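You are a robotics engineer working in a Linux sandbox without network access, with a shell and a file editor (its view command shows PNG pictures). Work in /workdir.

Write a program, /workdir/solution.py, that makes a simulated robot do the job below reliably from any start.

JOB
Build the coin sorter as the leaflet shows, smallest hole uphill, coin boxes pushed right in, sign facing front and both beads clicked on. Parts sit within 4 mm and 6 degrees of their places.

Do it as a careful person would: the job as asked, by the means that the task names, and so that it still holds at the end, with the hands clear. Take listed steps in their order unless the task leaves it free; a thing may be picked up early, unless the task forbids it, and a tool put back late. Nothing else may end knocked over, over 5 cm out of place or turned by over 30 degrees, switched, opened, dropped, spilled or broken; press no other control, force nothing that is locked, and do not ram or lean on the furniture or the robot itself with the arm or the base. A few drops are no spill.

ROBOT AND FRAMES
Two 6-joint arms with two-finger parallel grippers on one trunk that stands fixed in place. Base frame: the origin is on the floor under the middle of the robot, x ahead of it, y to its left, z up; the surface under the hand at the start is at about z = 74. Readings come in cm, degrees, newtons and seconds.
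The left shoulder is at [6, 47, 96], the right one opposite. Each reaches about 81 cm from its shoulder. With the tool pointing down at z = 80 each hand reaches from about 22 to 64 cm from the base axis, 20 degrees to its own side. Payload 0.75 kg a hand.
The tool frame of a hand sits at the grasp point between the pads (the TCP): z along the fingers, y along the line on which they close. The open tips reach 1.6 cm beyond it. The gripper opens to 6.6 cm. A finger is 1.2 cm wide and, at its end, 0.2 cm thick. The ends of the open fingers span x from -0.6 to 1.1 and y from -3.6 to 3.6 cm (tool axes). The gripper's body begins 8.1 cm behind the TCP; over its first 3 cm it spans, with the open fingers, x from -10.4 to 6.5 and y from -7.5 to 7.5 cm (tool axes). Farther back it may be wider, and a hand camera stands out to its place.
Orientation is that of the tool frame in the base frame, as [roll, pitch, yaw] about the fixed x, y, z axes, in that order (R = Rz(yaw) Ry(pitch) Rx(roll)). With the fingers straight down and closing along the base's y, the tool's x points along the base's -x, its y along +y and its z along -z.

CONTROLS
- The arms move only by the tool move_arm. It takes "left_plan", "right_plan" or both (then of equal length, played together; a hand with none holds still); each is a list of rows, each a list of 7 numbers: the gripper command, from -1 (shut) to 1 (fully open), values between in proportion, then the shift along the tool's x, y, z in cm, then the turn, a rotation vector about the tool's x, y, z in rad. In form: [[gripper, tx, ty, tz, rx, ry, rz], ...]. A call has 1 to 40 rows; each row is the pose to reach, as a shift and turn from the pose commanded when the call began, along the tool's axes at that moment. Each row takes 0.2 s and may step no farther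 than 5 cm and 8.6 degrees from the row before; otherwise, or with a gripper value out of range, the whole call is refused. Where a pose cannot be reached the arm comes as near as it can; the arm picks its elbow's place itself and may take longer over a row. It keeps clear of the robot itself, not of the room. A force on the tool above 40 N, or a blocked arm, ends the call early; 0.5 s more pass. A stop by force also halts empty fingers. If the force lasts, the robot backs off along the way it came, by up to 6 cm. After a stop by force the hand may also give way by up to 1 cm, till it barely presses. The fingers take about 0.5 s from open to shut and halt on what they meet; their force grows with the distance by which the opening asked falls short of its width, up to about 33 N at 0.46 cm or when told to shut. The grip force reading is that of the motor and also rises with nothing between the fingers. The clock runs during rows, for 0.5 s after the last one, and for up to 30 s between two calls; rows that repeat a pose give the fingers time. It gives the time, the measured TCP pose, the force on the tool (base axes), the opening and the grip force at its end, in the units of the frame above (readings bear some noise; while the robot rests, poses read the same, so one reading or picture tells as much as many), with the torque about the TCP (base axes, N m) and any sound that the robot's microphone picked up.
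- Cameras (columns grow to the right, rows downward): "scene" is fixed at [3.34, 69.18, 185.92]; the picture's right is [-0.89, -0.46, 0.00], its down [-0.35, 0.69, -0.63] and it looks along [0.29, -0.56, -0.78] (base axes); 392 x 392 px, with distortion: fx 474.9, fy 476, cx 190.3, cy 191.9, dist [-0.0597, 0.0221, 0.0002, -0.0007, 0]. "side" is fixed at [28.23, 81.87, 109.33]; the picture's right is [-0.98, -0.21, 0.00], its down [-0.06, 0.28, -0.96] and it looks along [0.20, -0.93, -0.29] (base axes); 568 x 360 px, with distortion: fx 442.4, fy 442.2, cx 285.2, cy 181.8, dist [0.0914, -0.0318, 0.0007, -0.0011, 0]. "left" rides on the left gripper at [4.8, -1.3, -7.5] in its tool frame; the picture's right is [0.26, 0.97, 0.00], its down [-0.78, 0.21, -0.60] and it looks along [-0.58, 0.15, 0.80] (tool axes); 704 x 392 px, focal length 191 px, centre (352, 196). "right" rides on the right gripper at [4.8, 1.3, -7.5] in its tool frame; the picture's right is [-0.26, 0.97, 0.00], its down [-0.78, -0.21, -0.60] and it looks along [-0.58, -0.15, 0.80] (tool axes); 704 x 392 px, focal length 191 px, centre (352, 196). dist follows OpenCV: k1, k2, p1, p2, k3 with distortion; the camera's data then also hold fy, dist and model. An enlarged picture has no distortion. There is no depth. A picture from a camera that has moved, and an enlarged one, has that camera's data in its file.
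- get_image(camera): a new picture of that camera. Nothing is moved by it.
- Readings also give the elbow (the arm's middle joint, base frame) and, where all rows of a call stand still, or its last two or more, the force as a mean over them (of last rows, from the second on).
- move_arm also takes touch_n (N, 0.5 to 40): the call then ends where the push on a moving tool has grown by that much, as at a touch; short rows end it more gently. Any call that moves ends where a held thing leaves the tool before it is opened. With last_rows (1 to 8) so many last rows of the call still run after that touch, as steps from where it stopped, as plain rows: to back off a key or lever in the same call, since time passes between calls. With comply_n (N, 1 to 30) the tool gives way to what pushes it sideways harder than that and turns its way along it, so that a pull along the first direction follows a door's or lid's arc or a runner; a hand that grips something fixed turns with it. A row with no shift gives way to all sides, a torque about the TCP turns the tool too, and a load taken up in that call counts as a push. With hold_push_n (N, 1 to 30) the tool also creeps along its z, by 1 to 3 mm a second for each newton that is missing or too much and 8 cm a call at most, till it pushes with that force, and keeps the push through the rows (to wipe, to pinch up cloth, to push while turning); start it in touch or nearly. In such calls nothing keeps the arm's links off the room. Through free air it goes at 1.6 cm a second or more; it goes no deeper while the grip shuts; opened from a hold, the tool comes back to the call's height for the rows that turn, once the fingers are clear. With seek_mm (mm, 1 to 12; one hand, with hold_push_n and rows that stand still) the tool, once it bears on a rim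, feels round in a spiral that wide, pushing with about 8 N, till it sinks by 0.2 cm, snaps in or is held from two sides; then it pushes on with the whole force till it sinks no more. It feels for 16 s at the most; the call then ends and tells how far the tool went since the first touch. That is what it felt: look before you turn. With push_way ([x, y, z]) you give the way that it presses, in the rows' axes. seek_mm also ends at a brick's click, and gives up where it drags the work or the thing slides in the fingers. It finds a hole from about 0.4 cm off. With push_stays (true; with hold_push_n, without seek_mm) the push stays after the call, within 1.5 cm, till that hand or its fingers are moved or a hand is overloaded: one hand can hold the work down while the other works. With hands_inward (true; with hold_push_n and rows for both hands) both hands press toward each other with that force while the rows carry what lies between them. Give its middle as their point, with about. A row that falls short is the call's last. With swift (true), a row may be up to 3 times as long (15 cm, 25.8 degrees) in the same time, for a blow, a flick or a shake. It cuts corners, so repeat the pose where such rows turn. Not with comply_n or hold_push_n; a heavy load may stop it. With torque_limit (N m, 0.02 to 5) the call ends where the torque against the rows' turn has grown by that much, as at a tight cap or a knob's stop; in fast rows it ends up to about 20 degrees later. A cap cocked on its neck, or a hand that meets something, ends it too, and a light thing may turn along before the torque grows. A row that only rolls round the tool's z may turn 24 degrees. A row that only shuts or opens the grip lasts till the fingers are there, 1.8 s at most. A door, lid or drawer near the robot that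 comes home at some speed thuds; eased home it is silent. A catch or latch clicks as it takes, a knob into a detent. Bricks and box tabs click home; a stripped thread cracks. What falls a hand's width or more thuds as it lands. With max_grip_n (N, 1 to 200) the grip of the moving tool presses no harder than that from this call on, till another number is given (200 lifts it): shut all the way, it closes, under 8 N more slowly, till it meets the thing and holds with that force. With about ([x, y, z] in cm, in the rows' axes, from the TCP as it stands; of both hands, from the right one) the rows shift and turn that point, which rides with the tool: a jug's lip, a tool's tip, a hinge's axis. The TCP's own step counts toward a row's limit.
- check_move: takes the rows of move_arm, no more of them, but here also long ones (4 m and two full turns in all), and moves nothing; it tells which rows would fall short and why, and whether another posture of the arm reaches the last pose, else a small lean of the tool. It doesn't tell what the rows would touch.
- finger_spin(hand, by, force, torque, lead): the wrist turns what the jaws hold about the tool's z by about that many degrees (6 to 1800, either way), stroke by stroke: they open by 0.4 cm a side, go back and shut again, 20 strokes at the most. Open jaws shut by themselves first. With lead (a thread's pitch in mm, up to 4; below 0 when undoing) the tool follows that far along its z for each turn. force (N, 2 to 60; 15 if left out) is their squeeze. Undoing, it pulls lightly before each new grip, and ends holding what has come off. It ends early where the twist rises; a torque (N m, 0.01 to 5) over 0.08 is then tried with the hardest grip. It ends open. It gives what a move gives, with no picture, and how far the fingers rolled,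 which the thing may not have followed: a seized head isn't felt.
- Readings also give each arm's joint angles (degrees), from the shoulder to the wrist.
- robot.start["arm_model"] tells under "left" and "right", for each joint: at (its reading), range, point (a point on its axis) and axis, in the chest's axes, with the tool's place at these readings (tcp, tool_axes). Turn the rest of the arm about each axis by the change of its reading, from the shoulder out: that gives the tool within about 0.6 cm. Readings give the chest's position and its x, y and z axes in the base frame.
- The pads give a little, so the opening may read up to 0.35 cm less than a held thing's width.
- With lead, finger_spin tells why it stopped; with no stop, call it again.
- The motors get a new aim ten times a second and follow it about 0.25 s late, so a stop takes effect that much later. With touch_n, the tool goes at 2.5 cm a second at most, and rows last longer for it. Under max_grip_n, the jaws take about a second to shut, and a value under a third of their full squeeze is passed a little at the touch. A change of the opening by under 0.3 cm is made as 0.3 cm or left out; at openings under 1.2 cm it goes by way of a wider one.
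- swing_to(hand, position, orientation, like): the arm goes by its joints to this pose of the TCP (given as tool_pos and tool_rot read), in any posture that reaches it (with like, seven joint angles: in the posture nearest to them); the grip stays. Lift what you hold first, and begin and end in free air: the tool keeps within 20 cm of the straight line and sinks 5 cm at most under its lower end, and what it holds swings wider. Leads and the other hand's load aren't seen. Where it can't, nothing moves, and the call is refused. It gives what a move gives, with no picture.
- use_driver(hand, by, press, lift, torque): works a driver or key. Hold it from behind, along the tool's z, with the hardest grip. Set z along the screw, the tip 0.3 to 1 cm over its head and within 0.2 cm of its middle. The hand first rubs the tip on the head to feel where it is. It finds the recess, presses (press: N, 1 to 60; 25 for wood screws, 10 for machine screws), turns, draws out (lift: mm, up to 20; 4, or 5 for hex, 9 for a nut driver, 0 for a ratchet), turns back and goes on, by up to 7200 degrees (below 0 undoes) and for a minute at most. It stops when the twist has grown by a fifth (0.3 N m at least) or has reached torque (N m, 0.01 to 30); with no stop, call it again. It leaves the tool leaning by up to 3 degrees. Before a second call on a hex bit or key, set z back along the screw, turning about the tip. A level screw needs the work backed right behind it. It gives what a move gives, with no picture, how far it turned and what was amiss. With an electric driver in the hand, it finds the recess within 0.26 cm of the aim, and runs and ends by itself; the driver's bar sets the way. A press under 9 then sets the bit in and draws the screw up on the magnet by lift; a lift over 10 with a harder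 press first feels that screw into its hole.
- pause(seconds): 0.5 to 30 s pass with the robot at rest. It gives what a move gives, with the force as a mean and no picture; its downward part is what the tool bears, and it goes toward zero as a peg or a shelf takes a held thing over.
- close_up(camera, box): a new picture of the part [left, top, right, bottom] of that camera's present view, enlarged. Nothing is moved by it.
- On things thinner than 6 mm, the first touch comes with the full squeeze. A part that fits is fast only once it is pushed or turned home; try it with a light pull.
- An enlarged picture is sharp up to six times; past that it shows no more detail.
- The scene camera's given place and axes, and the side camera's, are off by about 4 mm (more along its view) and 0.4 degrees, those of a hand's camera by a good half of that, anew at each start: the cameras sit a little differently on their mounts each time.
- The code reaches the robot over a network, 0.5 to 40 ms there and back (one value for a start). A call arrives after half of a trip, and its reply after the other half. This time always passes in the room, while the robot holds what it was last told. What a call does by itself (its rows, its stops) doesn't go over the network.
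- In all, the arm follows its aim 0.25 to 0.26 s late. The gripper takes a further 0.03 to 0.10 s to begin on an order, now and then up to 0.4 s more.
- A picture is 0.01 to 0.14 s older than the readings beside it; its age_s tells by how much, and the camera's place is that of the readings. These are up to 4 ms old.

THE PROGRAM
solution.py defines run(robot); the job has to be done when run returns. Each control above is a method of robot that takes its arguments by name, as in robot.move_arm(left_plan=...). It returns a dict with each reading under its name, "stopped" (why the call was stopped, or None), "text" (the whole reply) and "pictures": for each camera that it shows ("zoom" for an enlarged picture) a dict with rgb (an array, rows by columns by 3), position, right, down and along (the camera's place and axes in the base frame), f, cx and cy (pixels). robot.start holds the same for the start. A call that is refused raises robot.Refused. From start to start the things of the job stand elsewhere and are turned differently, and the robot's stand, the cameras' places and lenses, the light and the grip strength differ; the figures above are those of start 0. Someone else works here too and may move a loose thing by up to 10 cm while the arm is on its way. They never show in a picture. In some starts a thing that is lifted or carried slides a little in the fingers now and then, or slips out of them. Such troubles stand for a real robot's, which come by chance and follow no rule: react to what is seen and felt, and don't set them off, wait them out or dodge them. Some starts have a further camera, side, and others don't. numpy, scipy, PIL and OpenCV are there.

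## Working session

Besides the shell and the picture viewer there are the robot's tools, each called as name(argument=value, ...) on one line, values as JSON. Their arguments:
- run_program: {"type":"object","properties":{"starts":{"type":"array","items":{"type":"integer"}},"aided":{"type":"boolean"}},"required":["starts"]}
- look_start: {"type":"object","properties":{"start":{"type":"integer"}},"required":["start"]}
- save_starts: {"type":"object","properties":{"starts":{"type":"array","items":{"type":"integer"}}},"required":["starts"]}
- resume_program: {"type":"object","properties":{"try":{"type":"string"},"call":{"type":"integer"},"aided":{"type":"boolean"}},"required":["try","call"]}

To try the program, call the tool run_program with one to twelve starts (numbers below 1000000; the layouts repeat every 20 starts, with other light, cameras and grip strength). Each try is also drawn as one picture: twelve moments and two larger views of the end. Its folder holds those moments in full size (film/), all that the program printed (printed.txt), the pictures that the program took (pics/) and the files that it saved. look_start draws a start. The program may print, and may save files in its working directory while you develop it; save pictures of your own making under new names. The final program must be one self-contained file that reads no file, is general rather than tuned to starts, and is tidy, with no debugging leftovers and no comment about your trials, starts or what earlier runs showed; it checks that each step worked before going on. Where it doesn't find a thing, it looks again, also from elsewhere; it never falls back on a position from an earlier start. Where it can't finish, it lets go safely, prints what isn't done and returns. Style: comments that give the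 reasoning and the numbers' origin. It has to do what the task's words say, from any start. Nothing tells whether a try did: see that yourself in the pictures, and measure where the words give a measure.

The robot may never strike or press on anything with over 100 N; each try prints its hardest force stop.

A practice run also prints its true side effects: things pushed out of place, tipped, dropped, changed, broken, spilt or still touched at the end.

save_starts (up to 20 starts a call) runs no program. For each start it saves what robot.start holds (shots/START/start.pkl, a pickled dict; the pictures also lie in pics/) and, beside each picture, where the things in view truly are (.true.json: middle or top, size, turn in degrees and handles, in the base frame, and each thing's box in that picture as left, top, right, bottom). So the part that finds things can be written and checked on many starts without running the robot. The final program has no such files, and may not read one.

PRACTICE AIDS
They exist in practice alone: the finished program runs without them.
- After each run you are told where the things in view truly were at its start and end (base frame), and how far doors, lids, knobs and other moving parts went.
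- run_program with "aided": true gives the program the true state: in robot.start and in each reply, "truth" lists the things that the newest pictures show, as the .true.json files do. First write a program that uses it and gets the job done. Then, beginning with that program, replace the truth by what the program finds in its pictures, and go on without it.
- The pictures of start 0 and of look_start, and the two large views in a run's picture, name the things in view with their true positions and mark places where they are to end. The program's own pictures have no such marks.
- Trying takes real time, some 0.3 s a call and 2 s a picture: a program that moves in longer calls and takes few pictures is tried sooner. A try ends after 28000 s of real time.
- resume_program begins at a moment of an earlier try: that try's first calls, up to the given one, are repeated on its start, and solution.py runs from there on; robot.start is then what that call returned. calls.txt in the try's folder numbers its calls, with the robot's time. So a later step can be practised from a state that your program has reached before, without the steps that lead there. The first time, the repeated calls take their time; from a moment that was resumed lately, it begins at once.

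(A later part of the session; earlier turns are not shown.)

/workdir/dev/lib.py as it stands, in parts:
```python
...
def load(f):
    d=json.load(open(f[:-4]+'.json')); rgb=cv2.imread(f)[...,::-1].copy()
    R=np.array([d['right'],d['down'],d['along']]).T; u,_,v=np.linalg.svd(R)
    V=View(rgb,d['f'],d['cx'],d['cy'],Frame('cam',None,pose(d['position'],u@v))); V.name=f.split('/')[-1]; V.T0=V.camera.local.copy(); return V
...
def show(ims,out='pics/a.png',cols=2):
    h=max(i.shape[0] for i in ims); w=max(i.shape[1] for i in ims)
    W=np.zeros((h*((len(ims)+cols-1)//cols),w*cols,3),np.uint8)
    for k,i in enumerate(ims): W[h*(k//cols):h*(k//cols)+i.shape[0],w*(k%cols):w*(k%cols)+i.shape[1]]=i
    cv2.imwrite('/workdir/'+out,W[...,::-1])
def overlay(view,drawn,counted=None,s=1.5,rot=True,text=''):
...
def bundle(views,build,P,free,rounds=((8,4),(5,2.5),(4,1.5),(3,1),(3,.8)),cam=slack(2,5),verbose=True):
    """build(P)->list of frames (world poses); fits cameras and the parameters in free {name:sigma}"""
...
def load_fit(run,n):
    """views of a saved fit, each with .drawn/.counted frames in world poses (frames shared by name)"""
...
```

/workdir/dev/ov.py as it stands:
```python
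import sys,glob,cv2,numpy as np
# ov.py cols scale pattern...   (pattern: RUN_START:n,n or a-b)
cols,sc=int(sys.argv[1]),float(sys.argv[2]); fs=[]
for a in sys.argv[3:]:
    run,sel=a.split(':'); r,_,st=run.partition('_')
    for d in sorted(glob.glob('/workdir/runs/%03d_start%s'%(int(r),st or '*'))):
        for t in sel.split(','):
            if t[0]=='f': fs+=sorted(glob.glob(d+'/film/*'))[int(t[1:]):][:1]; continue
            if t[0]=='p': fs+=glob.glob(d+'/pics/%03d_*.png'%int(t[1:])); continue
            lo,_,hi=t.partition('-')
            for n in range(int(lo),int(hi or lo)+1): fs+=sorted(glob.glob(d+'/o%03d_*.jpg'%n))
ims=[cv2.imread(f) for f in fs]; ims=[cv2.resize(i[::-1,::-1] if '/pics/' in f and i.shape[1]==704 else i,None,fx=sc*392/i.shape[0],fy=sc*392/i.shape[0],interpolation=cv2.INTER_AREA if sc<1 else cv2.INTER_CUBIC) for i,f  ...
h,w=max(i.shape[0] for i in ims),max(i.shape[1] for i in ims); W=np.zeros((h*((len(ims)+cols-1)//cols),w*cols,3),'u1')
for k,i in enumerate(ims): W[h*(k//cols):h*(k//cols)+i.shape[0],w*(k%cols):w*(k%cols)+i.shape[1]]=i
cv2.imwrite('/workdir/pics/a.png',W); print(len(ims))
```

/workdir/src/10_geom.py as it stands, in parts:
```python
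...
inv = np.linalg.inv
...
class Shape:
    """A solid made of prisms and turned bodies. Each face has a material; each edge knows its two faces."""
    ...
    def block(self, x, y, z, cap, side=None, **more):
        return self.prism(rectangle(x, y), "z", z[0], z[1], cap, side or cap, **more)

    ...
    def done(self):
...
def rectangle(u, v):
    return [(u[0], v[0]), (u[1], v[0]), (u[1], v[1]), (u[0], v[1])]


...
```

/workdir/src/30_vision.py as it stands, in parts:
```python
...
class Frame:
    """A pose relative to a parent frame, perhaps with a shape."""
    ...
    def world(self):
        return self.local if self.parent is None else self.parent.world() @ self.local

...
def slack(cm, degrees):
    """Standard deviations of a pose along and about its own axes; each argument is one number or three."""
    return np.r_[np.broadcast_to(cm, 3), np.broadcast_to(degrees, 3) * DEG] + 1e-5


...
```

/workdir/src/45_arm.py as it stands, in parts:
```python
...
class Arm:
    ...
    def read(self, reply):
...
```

resume_program(try="020_start0", call=596)

```text
start 0: the program ran to its end; ended at 1404 s after 276 calls; force stops 0; side effects: cs post1 is still touched; picture: runs/021_start0/film.png
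truly, at the start (base frame, cm): stop wall middle [38.4, -37.7, 77.7], turned -85.0 degrees; upright rib middle [56.0, 18.7, 81.0], turned -90.0 degrees; upright rib middle [56.0, 33.7, 80.5], turned -90.0 degrees; upright rib middle [56.0, 13.7, 80.1], turned -90.0 degrees; upright rib middle [56.0, 23.7, 79.6], turned -90.0 degrees; upright rib middle [56.0, 28.7, 79.6], turned -90.0 degrees; holed ramp middle [32.9, -38.2, 75.6], turned -85.0 degrees; side rail middle [53.7, -36.2, 80.0], turned -85.0 degrees; side rail middle [48.9, -36.7, 80.0], turned -85.0 degrees; coin slot block middle [33.2, 29.7, 75.6], turned 0.0 degrees; coin box middle [43.7, 20.3, 76.1], turned -90.0 degrees; coin box middle [43.7, 33.9, 76.1], turned -90.0 degrees; coin box middle [43.7, 13.5, 76.1], turned -90.0 degrees; coin box middle [43.7, 27.1, 76.1], turned -90.0 degrees; sign post middle [58.3, -30.8, 84.1], turned -85.0 degrees; sign post middle [59.3, -40.8, 84.1], turned -85.0 degrees
truly, at the end (base frame, cm): stop wall middle [55.2, -5.6, 77.5], turned -82.0 degrees; upright rib middle [48.7, 4.0, 80.8], turned -83.0 degrees; upright rib middle [49.5, -1.1, 80.3], turned -83.0 degrees; upright rib middle [50.2, -6.3, 79.9], turned -82.0 degrees; upright rib middle [50.9, -11.4, 79.4], turned -82.0 degrees; upright rib middle [51.5, -16.6, 79.4], turned -82.0 degrees; holed ramp middle [50.0, -4.7, 85.2], turned -82.0 degrees; side rail middle [47.2, -5.8, 84.9], turned -82.0 degrees; side rail middle [52.9, -5.1, 84.9], turned -82.0 degrees; coin slot block middle [48.8, 4.2, 90.0], turned -83.0 degrees; coin box middle [48.3, 1.4, 77.4], turned -85.0 degrees; coin box middle [49.2, -3.9, 77.4], turned -82.0 degrees; coin box middle [49.8, -9.0, 77.4], turned -81.0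 degrees; coin box middle [50.2, -14.2, 77.4], turned -82.0 degrees; sign post middle [58.4, -30.8, 84.1], turned -85.0 degrees; sign post middle [55.8, 1.7, 89.4], turned -54.0 degrees
-0.01 0.04 0.15 -0.06] board[ 0.  0.01 0.  -0.  -0.  -0.04]
  #278 bearing 0.93/57 right h[-0.07 -0.01 -0.  0.18 -0.27 0.35] board[-0.01 -0.  -0.  -0.  0.  0.06]
  #279 work left post 0.82/645 left ha[ 0.03 0.01 -0.03 0.06 -0.07 0.07] right h[-0.08 -0.05 0.04 0.16 0.36 0.66] pads[-0.01 0.  -0.04 0.07 2.77 -0.06] left post 0.86/223
settled [0.04 0.   0.1 ]
 in 2.27 [0.51 0.56 1.2 ]
  #280 bearing 0.77/361 left ha[-0.01 0.  0.04 -0.07 0.02 -0.08] board[-0.  0.01 0.  -0.  -0.  -0.08]
  #281 bearing 0.93/70 right h[ 0.04 0.03 -0.02 0.52 -0.52 -0.03] board[ 0.01 0.  0.  -0.  0.  0.05]
  #282 work left post 0.82/660 left ha[ 0.02 0.01 -0.01 0.  -0.07 0.1 ] right h[-0.01 -0.03 -0.04 0.15 0.56 0.16] pads[-0.04 -0.  -0.  -0.05 2.6  0.06] left post 0.87/223
settled [ 0.01 -0.05 -0.1 ]
 in 2.27 [0.46 0.39 1.2 ]
  #283 bearing 0.76/349 left ha[-0.02 0.  0.02 -0.01 0.07 0.01] board[-0.01 0.01 0.  -0.  -0.  0.02]
  #284 bearing 0.96/42 right h[ 0.1  0.05 -0.06 0.49 -0.73 0.51] board[ 0.01 0.  0.  -0.  0.  0.08]
  #285 work left post 0.81/616 left ha[ 0.04 0.  -0.05 0.02 0.01 0.02] right h[ 0.08 -0.01 -0.1  0.48 0.  0.67] pads[-0.01 -0.  -0.03 -0.15 1.38 0.18] left post 0.86/219
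settled [0.07 0.05 0.13]
 in 2.27 [0.58 0.47 1.22]
  #286 bearing 0.76/362 left ha[-0.01 0.01 0.02 0.07 0.03 -0.11] board[-0.01 0.01 0.  0.  -0.  -0.04]
  #287 bearing 0.91/52 right h[ 0.04 0.05 0.04 0.22 -0.37 -0.16] board[ 0.01 -0.01 0.  0.  0.  0.02]
  #288 work left post 0.82/638 left ha[ 0.02 0.01 -0.02 0.02 -0.04 0.06] right h[ 0.03 0.  0.  0.14 0.15 -0.07] pads[-0.02 -0.01 0.  0.  2.12 0.02] left post 0.87/224
settled [-0.01  0.02 -0.01]
 in 2.27 [0.41 0.25 1.24]
  #289 bearing 0.77/355 left ha[-0.05 -0.  0.13 -0.02 0.02 -0.05] board[-0.02 0.06 0.  -0.  -0.  0. ]
  #290 bearing 0.94/52 right h[-0.01 0.11 -0.11 0.29 -0.53 -0.12] board[ 0.02 -0.  -0.  -0.  0.  0.01]
  #291 work left post 0.81/635 left ha[ 0.05 -0.  -0.03 0.  -0.16 -0.04] right h[ 0.03 0.07 -0.06 0.17 0.04 0.46] pads[ 0.02 0.  -0.02 -0.04 1.54 0.06] left post 0.85/223
settled [ 0.03 -0.01  0.06]
 in 2.27 [0.48 0.38 1.18]
  #292 bearing 0.77/360 left ha[-0.06 -0.01 0.05 -0.13 0.22 0.04] board[-0.01 0.04 -0.  -0.  0.  0. ]
  #293 bearing 0.93/59 right h[ 0.09 0.12 -0.01 0.31 -0.64 -0.62] board[ 0.02 -0.01 0.  0.  0.  -0.03]
  #294 work left post 0.80/648 left ha[-0.  -0.  0.01 -0.02 -0.02 0. ] right h[ 0.11 0.07 -0.03 0.31 0.21 -0.19] pads[-0.04 0.  -0.02 0.12 2.54 -0.1 ] left post 0.83/225
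TROUBLE the left post does not go in
```

```bash
cd /workdir; grep -v -e '#.* bearing' -e '#.* locate' runs/021_start0/printed.txt | cut -c1-220 | head -130
```

```text
== blue box right lean 45 [-5.6  0.   1.7] to [ 0.25 -7.8   0.  ]
pinch miss [ 0.05 -0.02  0.01]
opening 1.75 moved [-0.01 0.07 0.05 -0.19 0.02 0.21]
lifted, opening 1.75
  #180 search blue box 0.86/584 right h[ 0.16 0.08 0.06 0.1 -0.6  0.26] pads[ 0.17 -0.01 0.3 -0.1  8.55 -0.11] blue box 0.84/361
  #181 work blue box 0.78/1424 left ha[-0.  0.02 -0.01 0.05 0.01 0.01] right h[-0.  0.01 -0.01 0.02 0.04 0.01] pads[-0.  0.  -0.  -0.02 -0.01 0.02] blue box 0.84/344
  #184 search blue box 0.83/732 right h[-0.03 -0.05 -0.24 -0.36 0.71 -0.13] pads[ 0.03 0.01 -0.07 0.47 3.59 -0.01] blue box 0.81/404
  #185 work blue box 0.79/1530 left ha[-0.02 -0.  0.05 0.  -0.05 -0.05] right h[-0.01 -0.04 0.  -0.14 0.05 -0.08] pads[-0.01 0.  0.01 0.08 -0.04 0.02] blue box 0.81/391
settled [ 0.11 -0.02  0.09]
 in 8.01 [-0.24  0.04 -0.03]
  #188 work blue box 0.78/508 right h[ 0.09 0.24 -0.13 0.91 -0.05 0.53] pads[ 0.01 -0.  -0.01 0.24 1.89 0.37] blue box 0.90/151
  #191 work blue box 0.86/532 right h[ 0.01 0.02 -0.01 0.06 -0.02 0.03] pads[-0.02 0.  0.02 0.14 0.31 0.19] blue box 0.86/135
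settled [-0.    0.03 -0.02]
 in 8.01 [-0.11  0.09 -0.11]
  #194 work blue box 0.88/517 right h[-0.  -0.  -0.01 -0.01 0.03 -0.01] pads[ 0.02 -0.  -0.04 -0.09 -0.27 0.09] blue box 0.87/141
 in 6.68 [-0.06 -0.02 -0.06]
 in 5.34 [-0.03  0.17 -0.1 ]
  #197 work blue box 0.84/567 right h[ 0.  0.  0.  0.02 -0.04 0. ] pads[-0.  0.01 0.01 -0.2  0.25 -0.18] blue box 0.88/153
 in 4.01 [-0.03 -0.02 -0.01]
 in 2.67 [-0.08  0.15  0.06]
  #200 work blue box 0.81/594 right h[-0.  0.  0.  0.01 0.01 0.01] pads[ 0.  0.  -0.  -0.21 0.03 -0.1 ] blue box 0.89/155
 in 1.34 [ 0.   -0.09 -0.06]
 in 0.0 [0.02 0.1  0.03]
pushed [-0.02  0.08  0.01] force [-3.4, -2.8, 6.1]
  #203 search blue box 0.73/625 right h[ 0.  0.  -0.  0.03 0.  0.01] pads[ 0.04 0.  -0.04 0.27 0.21 -0.76] blue box 0.87/144
  #204 work blue box 0.73/619 right h[ 0.  0.  0.  -0.  -0.02 0. ] pads[-0.  0.  0.  -0.01 -0.01 -0.12] blue box 0.89/139
seen [-0.22 -0.25 0.05 -0.97 0.46 -0.17]
left at [-0.14 -0.11 0.  0.22 0.32 0.69]
-- checkpoint 664 clock 1086 cpu 16
== yellow box left lean 45 [-5.6  0.   1.7] to [0.25 2.6  0.  ]
pinch miss [ 0.03 -0.02  0.04]
opening 1.75 moved [-0.08 -0.02 0.04 -0.02 -0.2  0.06]
lifted, opening 1.75
  #213 search yellow box 0.77/336 left ha[-0.02 0.31 0.02 1.08 0.01 0.81] pads[-0.12 0.01 0.1  0.02 -0.52 -0.13] yellow box 0.73/121
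  #214 work yellow box 0.78/346 left ha[ 0.  0.23 0.03 1.12 -0.09 0.6 ] pads[-0.01 -0.01 0.01 -0.23 -0.01 -0.03] yellow box 0.73/125
  #217 work yellow box 0.87/370 left ha[-0.  0.17 -0.08 0.78 0.22 0.48] pads[ 0.01 -0.  -0.  -0.11 -0.06 0.11] yellow box 0.79/125
settled [-0.09  0.   -0.03]
 in 8.01 [-0.04  0.18  0.08]
  #220 work yellow box 0.83/523 left ha[ 0.  0.01 -0.07 0.08 0.19 0.06] pads[ 0.01 0.  -0.01 -0.01 0.04 -0.01] yellow box 0.79/130
 in 6.68 [-0.02  0.07 -0.  ]
 in 5.34 [-0.03  0.04 -0.11]
  #223 work yellow box 0.76/591 left ha[ 0.01 0.04 -0.06 0.4  0.14 0.19] pads[ 0.01 0.01 -0.01 -0.2  0.17 -0.29] yellow box 0.73/145
 in 4.01 [ 0.01 -0.15 -0.09]
 in 2.67 [ 0.09 -0.06 -0.  ]
  #226 work yellow box 0.74/661 left ha[ 0.01 -0.06 -0.06 -0.06 0.19 -0.03] pads[-0.05 0.01 0.06 -0.37 -0.28 -0.07] yellow box 0.77/121
 in 1.34 [ 0.05 -0.05  0.08]
 in 0.0 [-0.04 -0.08  0.05]
pushed [0.   0.02 0.05] force [-7.0, 14.6, 2.9]
  #229 search yellow box 0.68/728 left ha[ 0.  0.  0.  0.01 -0.03 0. ] pads[ 0.03 -0.  -0.03 -0.44 -0.57 -0.51] yellow box 0.75/124
  #230 work yellow box 0.67/736 left ha[-0.  -0.  -0.  -0.03 0.05 -0.01] pads[-0.  -0.  -0.  -0.12 0.02 -0.07] yellow box 0.73/127
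seen [-0.11 -0.06 0.07 -0.22 -0.03 0.43]
left at [ 0.16 -0.08 0.01 0.04 0.4 -0.19]
-- checkpoint 710 clock 1175 cpu 28
== red box left lean 40 [-5.6  0.   1.7] to [0.25 7.8  0.  ]
pinch miss [-0.    0.05 -0.03]
opening 1.75 moved [ 0.01 -0.08 0.1  0.27 0.12 -0.14]
lifted, opening 1.75
  #239 search red box 0.76/606 left ha[-0.11 -0.1 -0.14 0.18 0.61 0.03] pads[ 0.  0.01 -0.03 -0.05 1.89 -0.08] red box 0.73/355
  #240 work red box 0.73/1539 left ha[ 0.06 0.05 0.  0.4 -0.16 0.16] right h[-0.03 0.06 -0.  0.19 0.1  0.02] pads[-0.03 0.01 0.06 0.05 -0.09 0.03] red box 0.75/344
  #243 work red box 0.72/1616 left ha[-0.07 0.05 -0.11 0.03 0.48 0.11] right h[-0.02 -0.01 0.02 -0.01 0.06 -0.02] pads[ 0.02 -0.  -0.04 0.12 0.06 -0.2 ] red box 0.69/361
settled [ 0.05 -0.01 -0.01]
 in 8.01 [-0.03  0.06 -0.07]
  #246 work red box 0.70/1626 left ha[-0.07 0.17 -0.18 0.93 0.72 0.72] right h[-0.01 0.01 0.01 0.07 0.06 -0.04] pads[-0.  0.  0.01 0.01 0.06 -0.08] red box 0.70/350
 in 6.68 [ 0.03 -0.05 -0.08]
 in 5.34 [-0.07  0.06 -0.05]
  #249 work red box 0.68/1712 left ha[-0.04 0.04 -0.07 0.18 0.37 0.16] right h[-0.01 0.03 0.02 0.13 0.07 -0.07] pads[ 0.05 -0.  -0.09 0.02 0.37 -0.5 ] red box 0.68/292
 in 4.01 [0.04 0.02 0.1 ]
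 in 2.67 [-0.11 -0.05  0.07]
  #252 search red box 0.68/619 left ha[-0.05 0.06 0.03 0.04 0.08 0.05] pads[-0.07 -0.  0.1 -0.98 -0.68 -0.14] red box 0.58/223
  #253 work red box 0.65/1670 left ha[-0.  0.01 0.01 -0.01 -0.01 0.01] right h[ 0.03 0.05 -0.  0.13 -0.07 0.02] pads[-0.01 -0.  0.  -0.13 0.01 0.1 ] red box 0.58/219
 in 1.34 [-0.07  0.04  0.11]
 in 0.0 [-0.11 -0.02  0.14]
pushed [0.08 0.01 0.15] force [-8.5, 12.4, 6.8]
  #256 search red box 0.63/594 left ha[ 0.04 -0.  -0.02 0.12 -0.06 0.15] pads[ 0.04 -0.01 -0.06 -1.09 0.3 -0.3 ] red box 0.66/167
  #257 work red box 0.64/1653 left ha[-0.01 0.04 -0.01 0.81 0.05 0.36] right h[-0.04 -0.01 -0.01 -0.02 0.1  0.02] pads[ 0.  0.  -0.  -0.5  0.02 -0.23] red box 0.67/170
seen [ 0.  0.  0.07 -0.4 -0.71 -2.26]
left at [ 0.1 -0.01 0.03 0.04 0.32 -2.3 ]
-- checkpoint 750 clock 1240 cpu 40
== left post right lean 45 [ 0.   0.  15.5] to [6.9 7.5 0. ]
pinch miss [-0.15 -0.08 -0.2 ]
opening 0.65 moved [-0.04 0.06 -0.04 0.23 -0.19 -0.29]
lifted, opening 0.65
  #266 search left post 0.89/266 right h[ 0.01 -0.01 -0.1  0.74 0.51 0.43] pads[ 0.06 0.01 -0.04 0.2 -0.99 -0.05] left post 0.87/202
  #267 work left post 0.83/612 left ha[ 0.04 -0.01 -0.03 -0.05 -0.05 -0.07] right h[-0.01 0.  -0.03 0.06 -0.16 -0.16] pads[-0.01 -0.  0.04 0.04 0.19 0.09] left post 0.88/199
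  #270 work left post 0.81/663 left ha[ 0.04 0.01 -0.03 0.06 -0.08 -0.01] right h[ 0.04 -0.01 0.01 0.06 -0.2  0.26] pads[ 0.01 -0.  -0.08 -0.04 -0.16 0.06] left post 0.87/219
settled [ 0.    0.03 -0.03]
 in 2.27 [0.51 0.53 1.17]
  #273 work left post 0.82/701 left ha[-0.  0.01 0.01 -0.07 -0.08 0.05] right h[-0.01 -0.03 -0.05 0.03 0.42 -0.02] pads[-0.01 0.01 -0.  0.03 2.15 -0.02] left post 0.87/205
settled [-0.03  0.03 -0.15]
 in 2.27 [0.48 0.66 1.21]
  #276 work left post 0.82/679 left ha[ 0.02 -0.01 -0.03 -0.01 -0.05 0.12] right h[-0.01 -0.02 -0.01 0.07 0.44 0.11] pads[-0.01 0.  -0.02 0.27 2.15 -0.27] left post 0.88/215
settled [-0.05  0.09  0.37]
 in 2.27 [0.42 0.7  1.15]
  #279 work left post 0.82/645 left ha[ 0.03 0.01 -0.03 0.06 -0.07 0.07] right h[-0.08 -0.05 0.04 0.16 0.36 0.66] pads[-0.01 0.  -0.04 0.07 2.77 -0.06] left post 0.86/223
settled [0.04 0.   0.1 ]
 in 2.27 [0.51 0.56 1.2 ]
  #282 work left post 0.82/660 left ha[ 0.02 0.01 -0.01 0.  -0.07 0.1 ] right h[-0.01 -0.03 -0.04 0.15 0.56 0.16] pads[-0.04 -0.  -0.  -0.05 2.6  0.06] left post 0.87/223
settled [ 0.01 -0.05 -0.1 ]
 in 2.27 [0.46 0.39 1.2 ]
  #285 work left post 0.81/616 left ha[ 0.04 0.  -0.05 0.02 0.01 0.02] right h[ 0.08 -0.01 -0.1  0.48 0.  0.67] pads[-0.01 -0.  -0.03 -0.15 1.38 0.18] left post 0.86/219
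settled [0.07 0.05 0.13]
 in 2.27 [0.58 0.47 1.22]
  #288 work left post 0.82/638 left ha[ 0.02 0.01 -0.02 0.02 -0.04 0.06] right h[ 0.03 0.  0.  0.14 0.15 -0.07] pads[-0.02 -0.01 0.  0.  2.12 0.02] left post 0.87/224
settled [-0.01  0.02 -0.01]
 in 2.27 [0.41 0.25 1.24]
  #291 work left post 0.81/635 left ha[ 0.05 -0.  -0.03 0.  -0.16 -0.04] right h[ 0.03 0.07 -0.06 0.17 0.04 0.46] pads[ 0.02 0.  -0.02 -0.04 1.54 0.06] left post 0.85/223
settled [ 0.03 -0.01  0.06]
 in 2.27 [0.48 0.38 1.18]
  #294 work left post 0.80/648 left ha[-0.  -0.  0.01 -0.02 -0.02 0. ] right h[ 0.11 0.07 -0.03 0.31 0.21 -0.19] pads[-0.04 0.  -0.02 0.12 2.54 -0.1 ] left post 0.83/225
TROUBLE the left post does not go in
```

```bash
cd /workdir; grep -E '#(18[2-9]|19[0-2]|21[0-9]) bearing' runs/021_start0/printed.txt | cut -c1-150; python3 dev/ov.py 2 1 21_0:186,187,211,212,270,273
```

```text
  #182 bearing 0.73/801 left ha[ 0.11 -0.09 -0.1  0.11 -0.08 0.6 ] board[ 0.08 -0.05 -0.  0.  0.  0.53]
  #183 bearing 0.89/334 right h[ 0.26 0.3  0.03 0.64 -1.2  0.63] board[ 0.01 -0.02 0.  -0.  0.  0.11]
  #186 bearing 0.29/773 left ha[ 0.48 -0.4 -0.14 0.27 -0.14 0.41] board[ 0.29 -0.15 0.  0.  0.  0.32]
  #187 bearing 0.70/361 right h[ 0.58 0.86 -0.82 1.33 1.24 1.53] board[ 0.12 -0.11 0.  -0.  -0.  0.61]
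  #189 bearing 0.33/762 left ha[ 0.42 -0.29 -0.24 0.71 -0.23 0.67] board[ 0.24 -0.18 -0.  0.  0.  0.82]
  #190 bearing 0.85/397 right h[ 0.38 0.45 -0.76 1.81 -1.32 -0.41] board[ 0.06 -0.03 -0.  0.  0.  0.24]
  #192 bearing 0.37/762 left ha[ 0.2 -0.46 -0.14 0.77 0.61 1.03] board[ 0.27 -0.03 -0.  -0.  0.  0.85]
  #211 bearing 0.69/230 left ha[ 0.77 0.96 -0.65 1.26 -0.16 2.43] board[ 0.08 -0.09 0.  -0.  0.  0.4 ]
  #212 bearing 0.36/1030 right h[ 0.17 0.87 0.17 -0.16 0.11 0.09] board[ 0.37 -0.16 0.  0.  0.  0.94]
  #215 bearing 0.85/264 left ha[ 0.28 0.42 -0.21 1.53 0.19 1.31] board[ 0.03 -0.03 0.  0.  -0.  0.23]
  #216 bearing 0.36/1013 right h[ 0.11 0.8  0.06 -0.53 0.33 0.24] board[ 0.33 -0.14 0.  0.  0.  0.8 ]
  #218 bearing 0.84/394 left ha[ 0.1 -0.05 0.03 -0.41 -0.13 -0.36] board[ 0.  0.01 0.  -0.  0.  -0.07]
  #219 bearing 0.37/988 right h[ 0.09 0.79 0.06 -0.44 0.33 0.29] board[ 0.34 -0.15 0.  0.  0.  0.91]
8
```

View /workdir/pics/a.png

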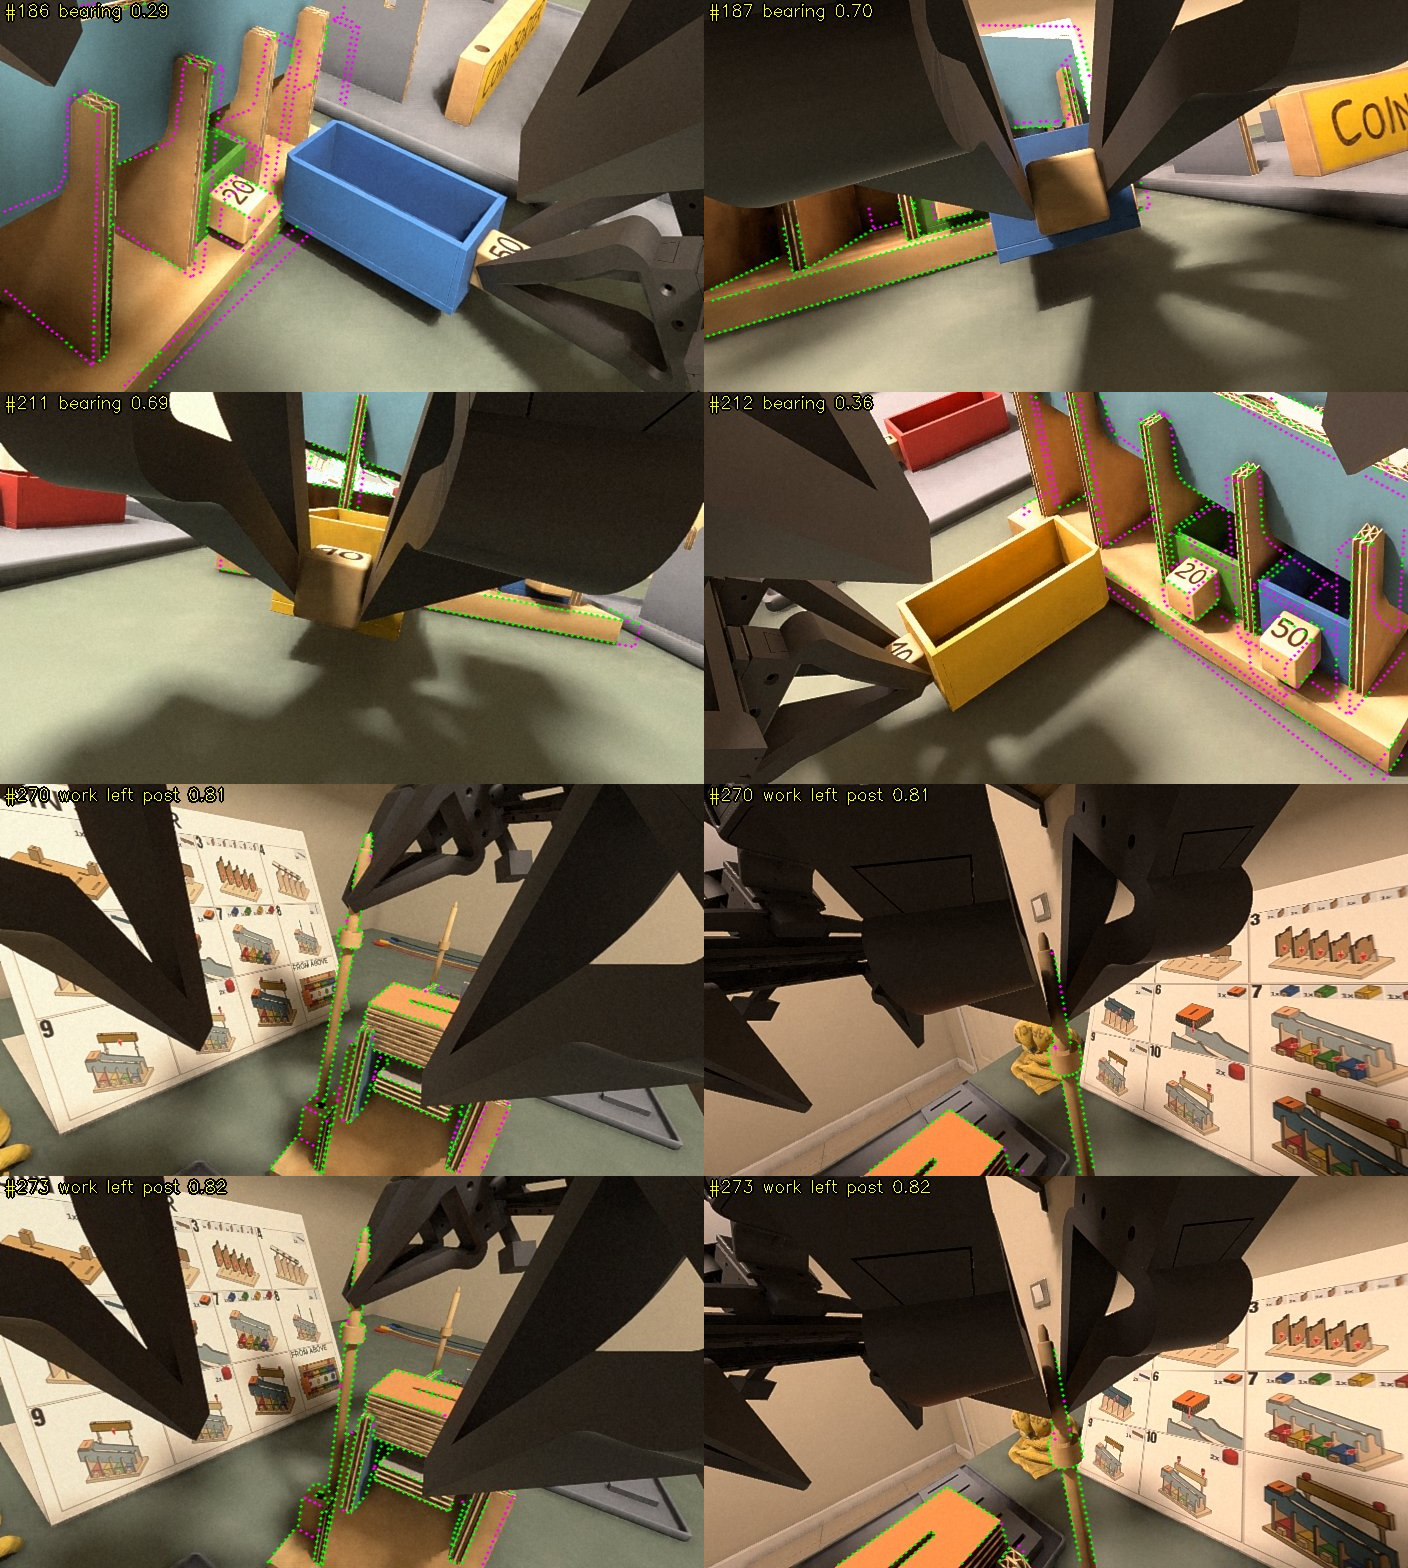

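```bash
cd /workdir; python3 - <<'EOF'
import json,glob
f=sorted(glob.glob('shots/0/pics/*scene*.true.json'))[0]
d=json.load(open(f))
for t in (d if isinstance(d,list) else d.get('things',d)): print({k:v for k,v in t.items() if k not in('box',)})
EOF
cat dev/m_box.py | head -30; grep -E 'work' runs/020_start0/printed.txt | sed -E 's/left ha\[[^]]*\]//; s/right h\[[^]]*\]//' | awk '{print}' | cut -c1-120 | head -90
```

```text
{'name': 'stop wall', 'centre': [38.4, -37.7, 77.7], 'size': [21.4, 0.6, 6.3], 'yaw': -85.0, 'tilt': 0, 'foot_top_z': [74.6, 80.9]}
{'name': 'upright rib', 'centre': [56.0, 18.7, 81.0], 'size': [0.6, 9.2, 12.8], 'yaw': -90.0, 'tilt': 0, 'foot_top_z': [74.6, 87.4]}
{'name': 'upright rib', 'centre': [56.0, 33.7, 80.5], 'size': [0.6, 9.2, 11.9], 'yaw': -90.0, 'tilt': 0, 'foot_top_z': [74.6, 86.5]}
{'name': 'upright rib', 'centre': [56.0, 13.7, 80.1], 'size': [0.6, 9.2, 11.0], 'yaw': -90.0, 'tilt': 0, 'foot_top_z': [74.6, 85.6]}
{'name': 'upright rib', 'centre': [56.0, 23.7, 79.6], 'size': [0.6, 9.2, 10.1], 'yaw': -90.0, 'tilt': 0, 'foot_top_z': [74.6, 84.7]}
{'name': 'upright rib', 'centre': [56.0, 28.7, 79.6], 'size': [0.6, 9.2, 10.0], 'yaw': -90.0, 'tilt': 0, 'foot_top_z': [74.6, 84.6]}
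{'name': 'holed ramp', 'centre': [32.9, -38.2, 75.6], 'size': [23.6, 3.8, 0.9], 'yaw': -85.0, 'tilt': 0, 'foot_top_z': [75.2, 76.1]}
{'name': 'side rail', 'centre': [53.7, -36.2, 80.0], 'size': [25.3, 0.6, 10.3], 'yaw': -85.0, 'tilt': 0, 'foot_top_z': [74.9, 85.2]}
{'name': 'side rail', 'centre': [48.9, -36.7, 80.0], 'size': [25.3, 0.6, 10.3], 'yaw': -85.0, 'tilt': 0, 'foot_top_z': [74.9, 85.2]}
{'name': 'coin slot block', 'centre': [33.2, 29.7, 75.6], 'size': [4.4, 6.4, 2.4], 'yaw': 0.0, 'tilt': 0, 'foot_top_z': [74.4, 76.8]}
{'name': 'coin box', 'centre': [43.7, 20.3, 76.1], 'size': [4.3, 10.8, 3.4], 'yaw': -90.0, 'tilt': 0, 'foot_top_z': [74.4, 77.8]}
{'name': 'coin box', 'centre': [43.7, 33.9, 76.1], 'size': [4.3, 10.8, 3.4], 'yaw': -90.0, 'tilt': 0, 'foot_top_z': [74.4, 77.8]}
{'name': 'coin box', 'centre': [43.7, 13.5, 76.1], 'size': [4.3, 10.8, 3.4], 'yaw': -90.0, 'tilt': 0, 'foot_top_z': [74.4, 77.8]}
{'name': 'coin box', 'centre': [43.7, 27.1, 76.1], 'size': [4.3, 10.8, 3.4], 'yaw': -90.0, 'tilt': 0, 'foot_top_z': [74.4, 77.8]}
{'name': 'sign post', 'centre': [58.3, -30.8, 84.1], 'size': [1.6, 1.6, 19.5], 'yaw': -85.0, 'tilt': 0, 'foot_top_z': [74.4, 93.9]}
{'name': 'sign post', 'centre': [59.3, -40.8, 84.1], 'size': [1.6, 1.6, 19.5], 'yaw': -85.0, 'tilt': 0, 'foot_top_z': [74.4, 93.9]}
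exec(open('dev/lib.py').read())
d='runs/019_start1/'
fs=sorted(glob.glob(d+'pics/*_zoom.png')+glob.glob(d+'pics/*_left.png')+glob.glob(d+'pics/*_right.png'))
ims=[]
for f in fs[-22:]:
    im=cv2.imread(f)[::-1,::-1,::-1].copy(); im=cv2.resize(im,(440,245)); cv2.putText(im,f.split('/')[-1],(4,14),0,.5,(255,255,0)); ims.append(im)
show(ims,cols=4)
  #10 work stop wall 0.93/919   pads[ 0.03 -0.02 -0.01 0.09 -0.5  0.12] stop wall 0.83/299
  #11 work stop wall 0.91/974   pads[-0.01 -0.  -0.01 -0.08 -0.03 -0.04] stop wall 0.82/381
  #12 work stop wall 0.87/917   pads[-0.  -0.  -0.01 0.15 0.41 -0.02] stop wall 0.70/329
  #21 work rib 5 0.78/1107   pads[-0.06 0.02 -0.13 -0.13 -1.26 -0.06] rib 5 0.80/274
  #22 work rib 5 0.82/1031   pads[-0.01 0.  -0.01 -0.02 -0.02 -0.18] rib 5 0.84/323
  #23 work rib 5 0.82/1090   pads[-0.01 -0.  0.01 -0.38 0.5  0.29] rib 5 0.81/322
  #24 work rib 5 0.83/1026   pads[ 0.01 0.  0.02 0.27 0.07 -0.06] rib 5 0.82/291
  #33 work rib 5 0.83/1038   pads[ 0.04 -0.01 -0.11 -0.44 0.16 -0.55] rib 5 0.83/308
  #34 work rib 5 0.80/1028   pads[-0.02 -0.  0.02 -0.03 0.03 -0.03] rib 5 0.85/362
  #35 work rib 5 0.82/932   pads[-0.02 -0.  -0.  0.15 0.35 -0.13] rib 5 0.84/324
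  #43 work rib 4 0.80/1266   pads[ 0.38 0.04 0.22 0.  -1.54 -0.19] rib 4 0.77/314
  #44 work rib 4 0.81/1227   pads[ 0.02 -0.  0.  -0.08 -0.13 0.09] rib 4 0.81/361
  #45 work rib 4 0.79/1238   pads[-0.01 0.01 0.  -0.03 0.36 -0.16] rib 4 0.78/319
  #54 work rib 4 0.82/1209   pads[ 0.02 -0.02 -0.13 -0.4 -0.05 -0.41] rib 4 0.84/296
  #55 work rib 4 0.80/1198   pads[ 0.03 -0.01 0.02 0.04 0.13 0.1 ] rib 4 0.82/322
  #56 work rib 4 0.80/1194   pads[-0.02 -0.01 -0.05 0.2  0.29 -0.14] rib 4 0.81/294
  #65 work rib 3 0.81/1523   pads[ 0.06 0.03 -0.19 -0.26 -0.9 -0.13] rib 3 0.85/292
  #66 work rib 3 0.79/1585   pads[ 0.01 0.01 0.04 0.07 -0.02 0.01] rib 3 0.83/313
  #67 work rib 3 0.79/1653   pads[-0.04 -0.01 -0.02 0.17 0.1 -0.25] rib 3 0.84/296
  #74 work rib 2 0.81/1606   pads[ 0.18 0.04 -0.24 -0.11 -0.71 0.02] rib 2 0.83/339
  #75 work rib 2 0.81/1588   pads[-0.01 0.  0.  -0.03 0.08 -0.06] rib 2 0.83/327
  #76 work rib 2 0.81/1585   pads[-0.04 -0.  -0.01 -0.14 0.46 -0.03] rib 2 0.86/311
  #85 work rib 1 0.78/1579   pads[-0.  0.01 -0.01 -0.58 0.54 -0.07] rib 1 0.80/344
  #86 work rib 1 0.78/1664   pads[-0.01 -0.  -0.02 -0.64 -0.07 -0.1 ] rib 1 0.77/415
  #87 work rib 1 0.57/1644   pads[-0.11 0.04 0.12 1.15 -0.87 0.18] rib 1 0.78/406
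  #96 work ramp 0.77/1667   pads[ 0.03 -0.05 0.  1.12 0.13 -0.09] ramp 0.86/540
  #97 work ramp 0.76/1849   pads[-0.  0.01 -0.  -0.07 0.03 -0.01] ramp 0.84/632
  #98 work ramp 0.74/2002   pads[ 0.  0.01 0.  0.  -0.05 -0.02] ramp 0.85/637
  #107 work back rail 0.81/1901   pads[ 0.06 -0.01 0.07 -0.09 -0.49 -0.03] back rail 0.92/458
  #108 work back rail 0.80/2093   pads[ 0.02 0.  0.02 0.16 -0.06 0.03] back rail 0.91/532
  #109 work back rail 0.72/2201   pads[-0.03 -0.01 -0.03 0.02 -0.17 0.02] back rail 0.90/337
  #117 work front rail 0.78/1856   pads[-0.05 -0.03 0.17 -0.17 0.29 -0.05] front rail 0.91/535
  #118 work front rail 0.79/1740   pads[-0.01 -0.01 0.05 -0.1  0.14 0.04] front rail 0.89/523
  #119 work front rail 0.77/2193   pads[-0.  -0.  0.02 0.09 0.53 -0.02] front rail 0.88/499
  #128 work slot block 0.76/1360   pads[-0.01 0.02 -0.  0.21 0.18 0.36] slot block 0.84/322
  #129 work slot block 0.75/1392   pads[ 0.  0.  0.  -0.1 -0.08 0. ] slot block 0.83/360
  #130 work slot block 0.74/1216   pads[-0.03 0.01 0.04 -0.18 0.01 0.01] slot block 0.86/341
  #139 work green box 0.77/1663   pads[-0.12 0.  0.15 -0.44 -0.54 0.71] green box 0.80/320
  #140 work green box 0.76/1760   pads[ 0.01 -0.  -0.01 -0.08 -0.03 -0.23] green box 0.78/401
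  #141 work green box 0.78/1840   pads[ 0.  0.01 -0.01 0.16 0.04 -0.24] green box 0.80/375
  #142 work green box 0.75/1872   pads[ 0.  0.01 -0.01 0.07 0.18 -0.32] green box 0.80/342
  #143 work green box 0.74/1973   pads[ 0.  -0.  -0.02 0.14 0.06 0.07] green box 0.74/283
  #144 work green box 0.69/1897   pads[ 0.  -0.01 0.01 -0.47 -0.35 -0.09] green box 0.67/202
  #153 work green box 0.75/1436   pads[-0.06 -0.  0.07 -0.02 -0.42 0.02] green box 0.82/303
  #154 work green box 0.73/1455   pads[-0.  0.01 0.01 -0.14 0.06 -0.06] green box 0.79/395
  #155 work green box 0.73/1510   pads[ 0.  -0.  -0.  -0.1  0.04 -0.05] green box 0.80/376
  #156 work green box 0.72/1542   pads[ 0.04 0.  -0.06 0.3  0.16 -0.04] green box 0.80/337
  #157 work green box 0.69/1571   pads[-0.03 -0.  0.01 -0.22 -0.11 0.1 ] green box 0.74/254
  #158 work green box 0.67/1535   pads[-0.  -0.  0.03 0.33 -0.15 -0.08] green box 0.71/196
  #166 work blue box 0.77/1699   pads[-0.15 0.01 0.11 -0.16 -0.07 0.35] blue box 0.78/355
  #167 work blue box 0.76/1845   pads[ 0.  0.01 -0.  0.1 -0.05 0. ] blue box 0.78/411
  #168 work blue box 0.77/1879   pads[-0.  0.01 0.01 0.01 -0.01 -0.07] blue box 0.83/373
  #169 work blue box 0.75/2008   pads[ 0.01 -0.  -0.02 -0.04 0.23 -0.11] blue box 0.80/344
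  #170 work blue box 0.72/2106   pads[-0.01 0.  -0.01 0.07 -0.02 -0.04] blue box 0.74/291
  #171 work blue box 0.69/2039   pads[ 0.  -0.01 -0.  -0.49 -0.35 -0.02] blue box 0.70/225
  #180 work blue box 0.67/1384   pads[ 0.15 0.01 0.15 0.1 -0.91 -0.16] blue box 0.35/323
  #181 work blue box 0.52/1422   pads[-0.01 -0.01 0.12 0.49 -0.03 0.19] blue box 0.33/421
  #182 work blue box 0.31/1453   pads[-0.01 -0.  0.26 0.6  2.01 -0.69] blue box 0.49/396
  #183 work blue box 0.24/1529   pads[-0.01 -0.  0.01 0.  0.82 -0.49] blue box 0.59/346
  #184 work blue box 0.21/1559   pads[-0.  -0.01 -0.04 -0.54 0.76 1.07] blue box 0.79/274
  #185 work blue box 0.20/1626   pads[-0.04 -0.01 0.07 0.35 -2.03 0.82] blue box 0.76/215
```

```bash
cd /workdir; cat > dev/m_box2.py <<'EOF'
exec(open('/workdir/dev/lib.py').read())
views=[]
for run,n,name in [('020',139,'green box'),('020',140,'green box'),('020',153,'green box'),('020',154,'green box'),('020',166,'blue box'),('020',167,'blue box'),('020',164,'blue box'),('020',162,'blue box'),('021',240,'red box'),('021',243,'red box'),('021',181,'blue box')]:
    what,vs,F=load_fit(run,n); W=inv(F[name].world())
    for v in vs:
        v.camera.local=W@v.camera.local; v.extra=[Frame(f.name,None,W@f.world(),f.shape) for f in v.drawn if f.name!=name]; views.append(v)
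def build(P):
    x0,x1,w,h,t=P['x0'],P['x1'],P['w'],P['h'],P['t']
    s=Shape().block((x0,x1),(-w,w),(0.15,h),'paint',holes=[rectangle((x0+t,x1-t),(-w+t,w-t))],inner='paint'); s.block((x0,x1),(-w,w),(0,.15),'paint')
    s.block((P['hx'],x0),(-P['hw'],P['hw']),(P['z0'],P['z1']),'wood'); return [Frame('box',shape=s.done())]
P=dict(x0=-4.5,x1=4.5,w=2.15,h=3.4,t=.28,hx=-6.3,hw=.9,z0=.8,z1=2.6)
fr=bundle(views,build,P,dict(x0=.3,x1=.3,t=.1,hw=.1,z0=.2,z1=.2),cam=slack(.4,1))
show([overlay(v,fr+v.extra,fr,s=1) for v in views[:12:2]+views[-3:]],cols=3)
EOF
python3 dev/m_box2.py
```

```text
x0=-4.210(0.019) x1=4.586(0.023) t=0.314(0.005) hw=0.883(0.003) z0=0.894(0.009) z1=2.575(0.005)
```

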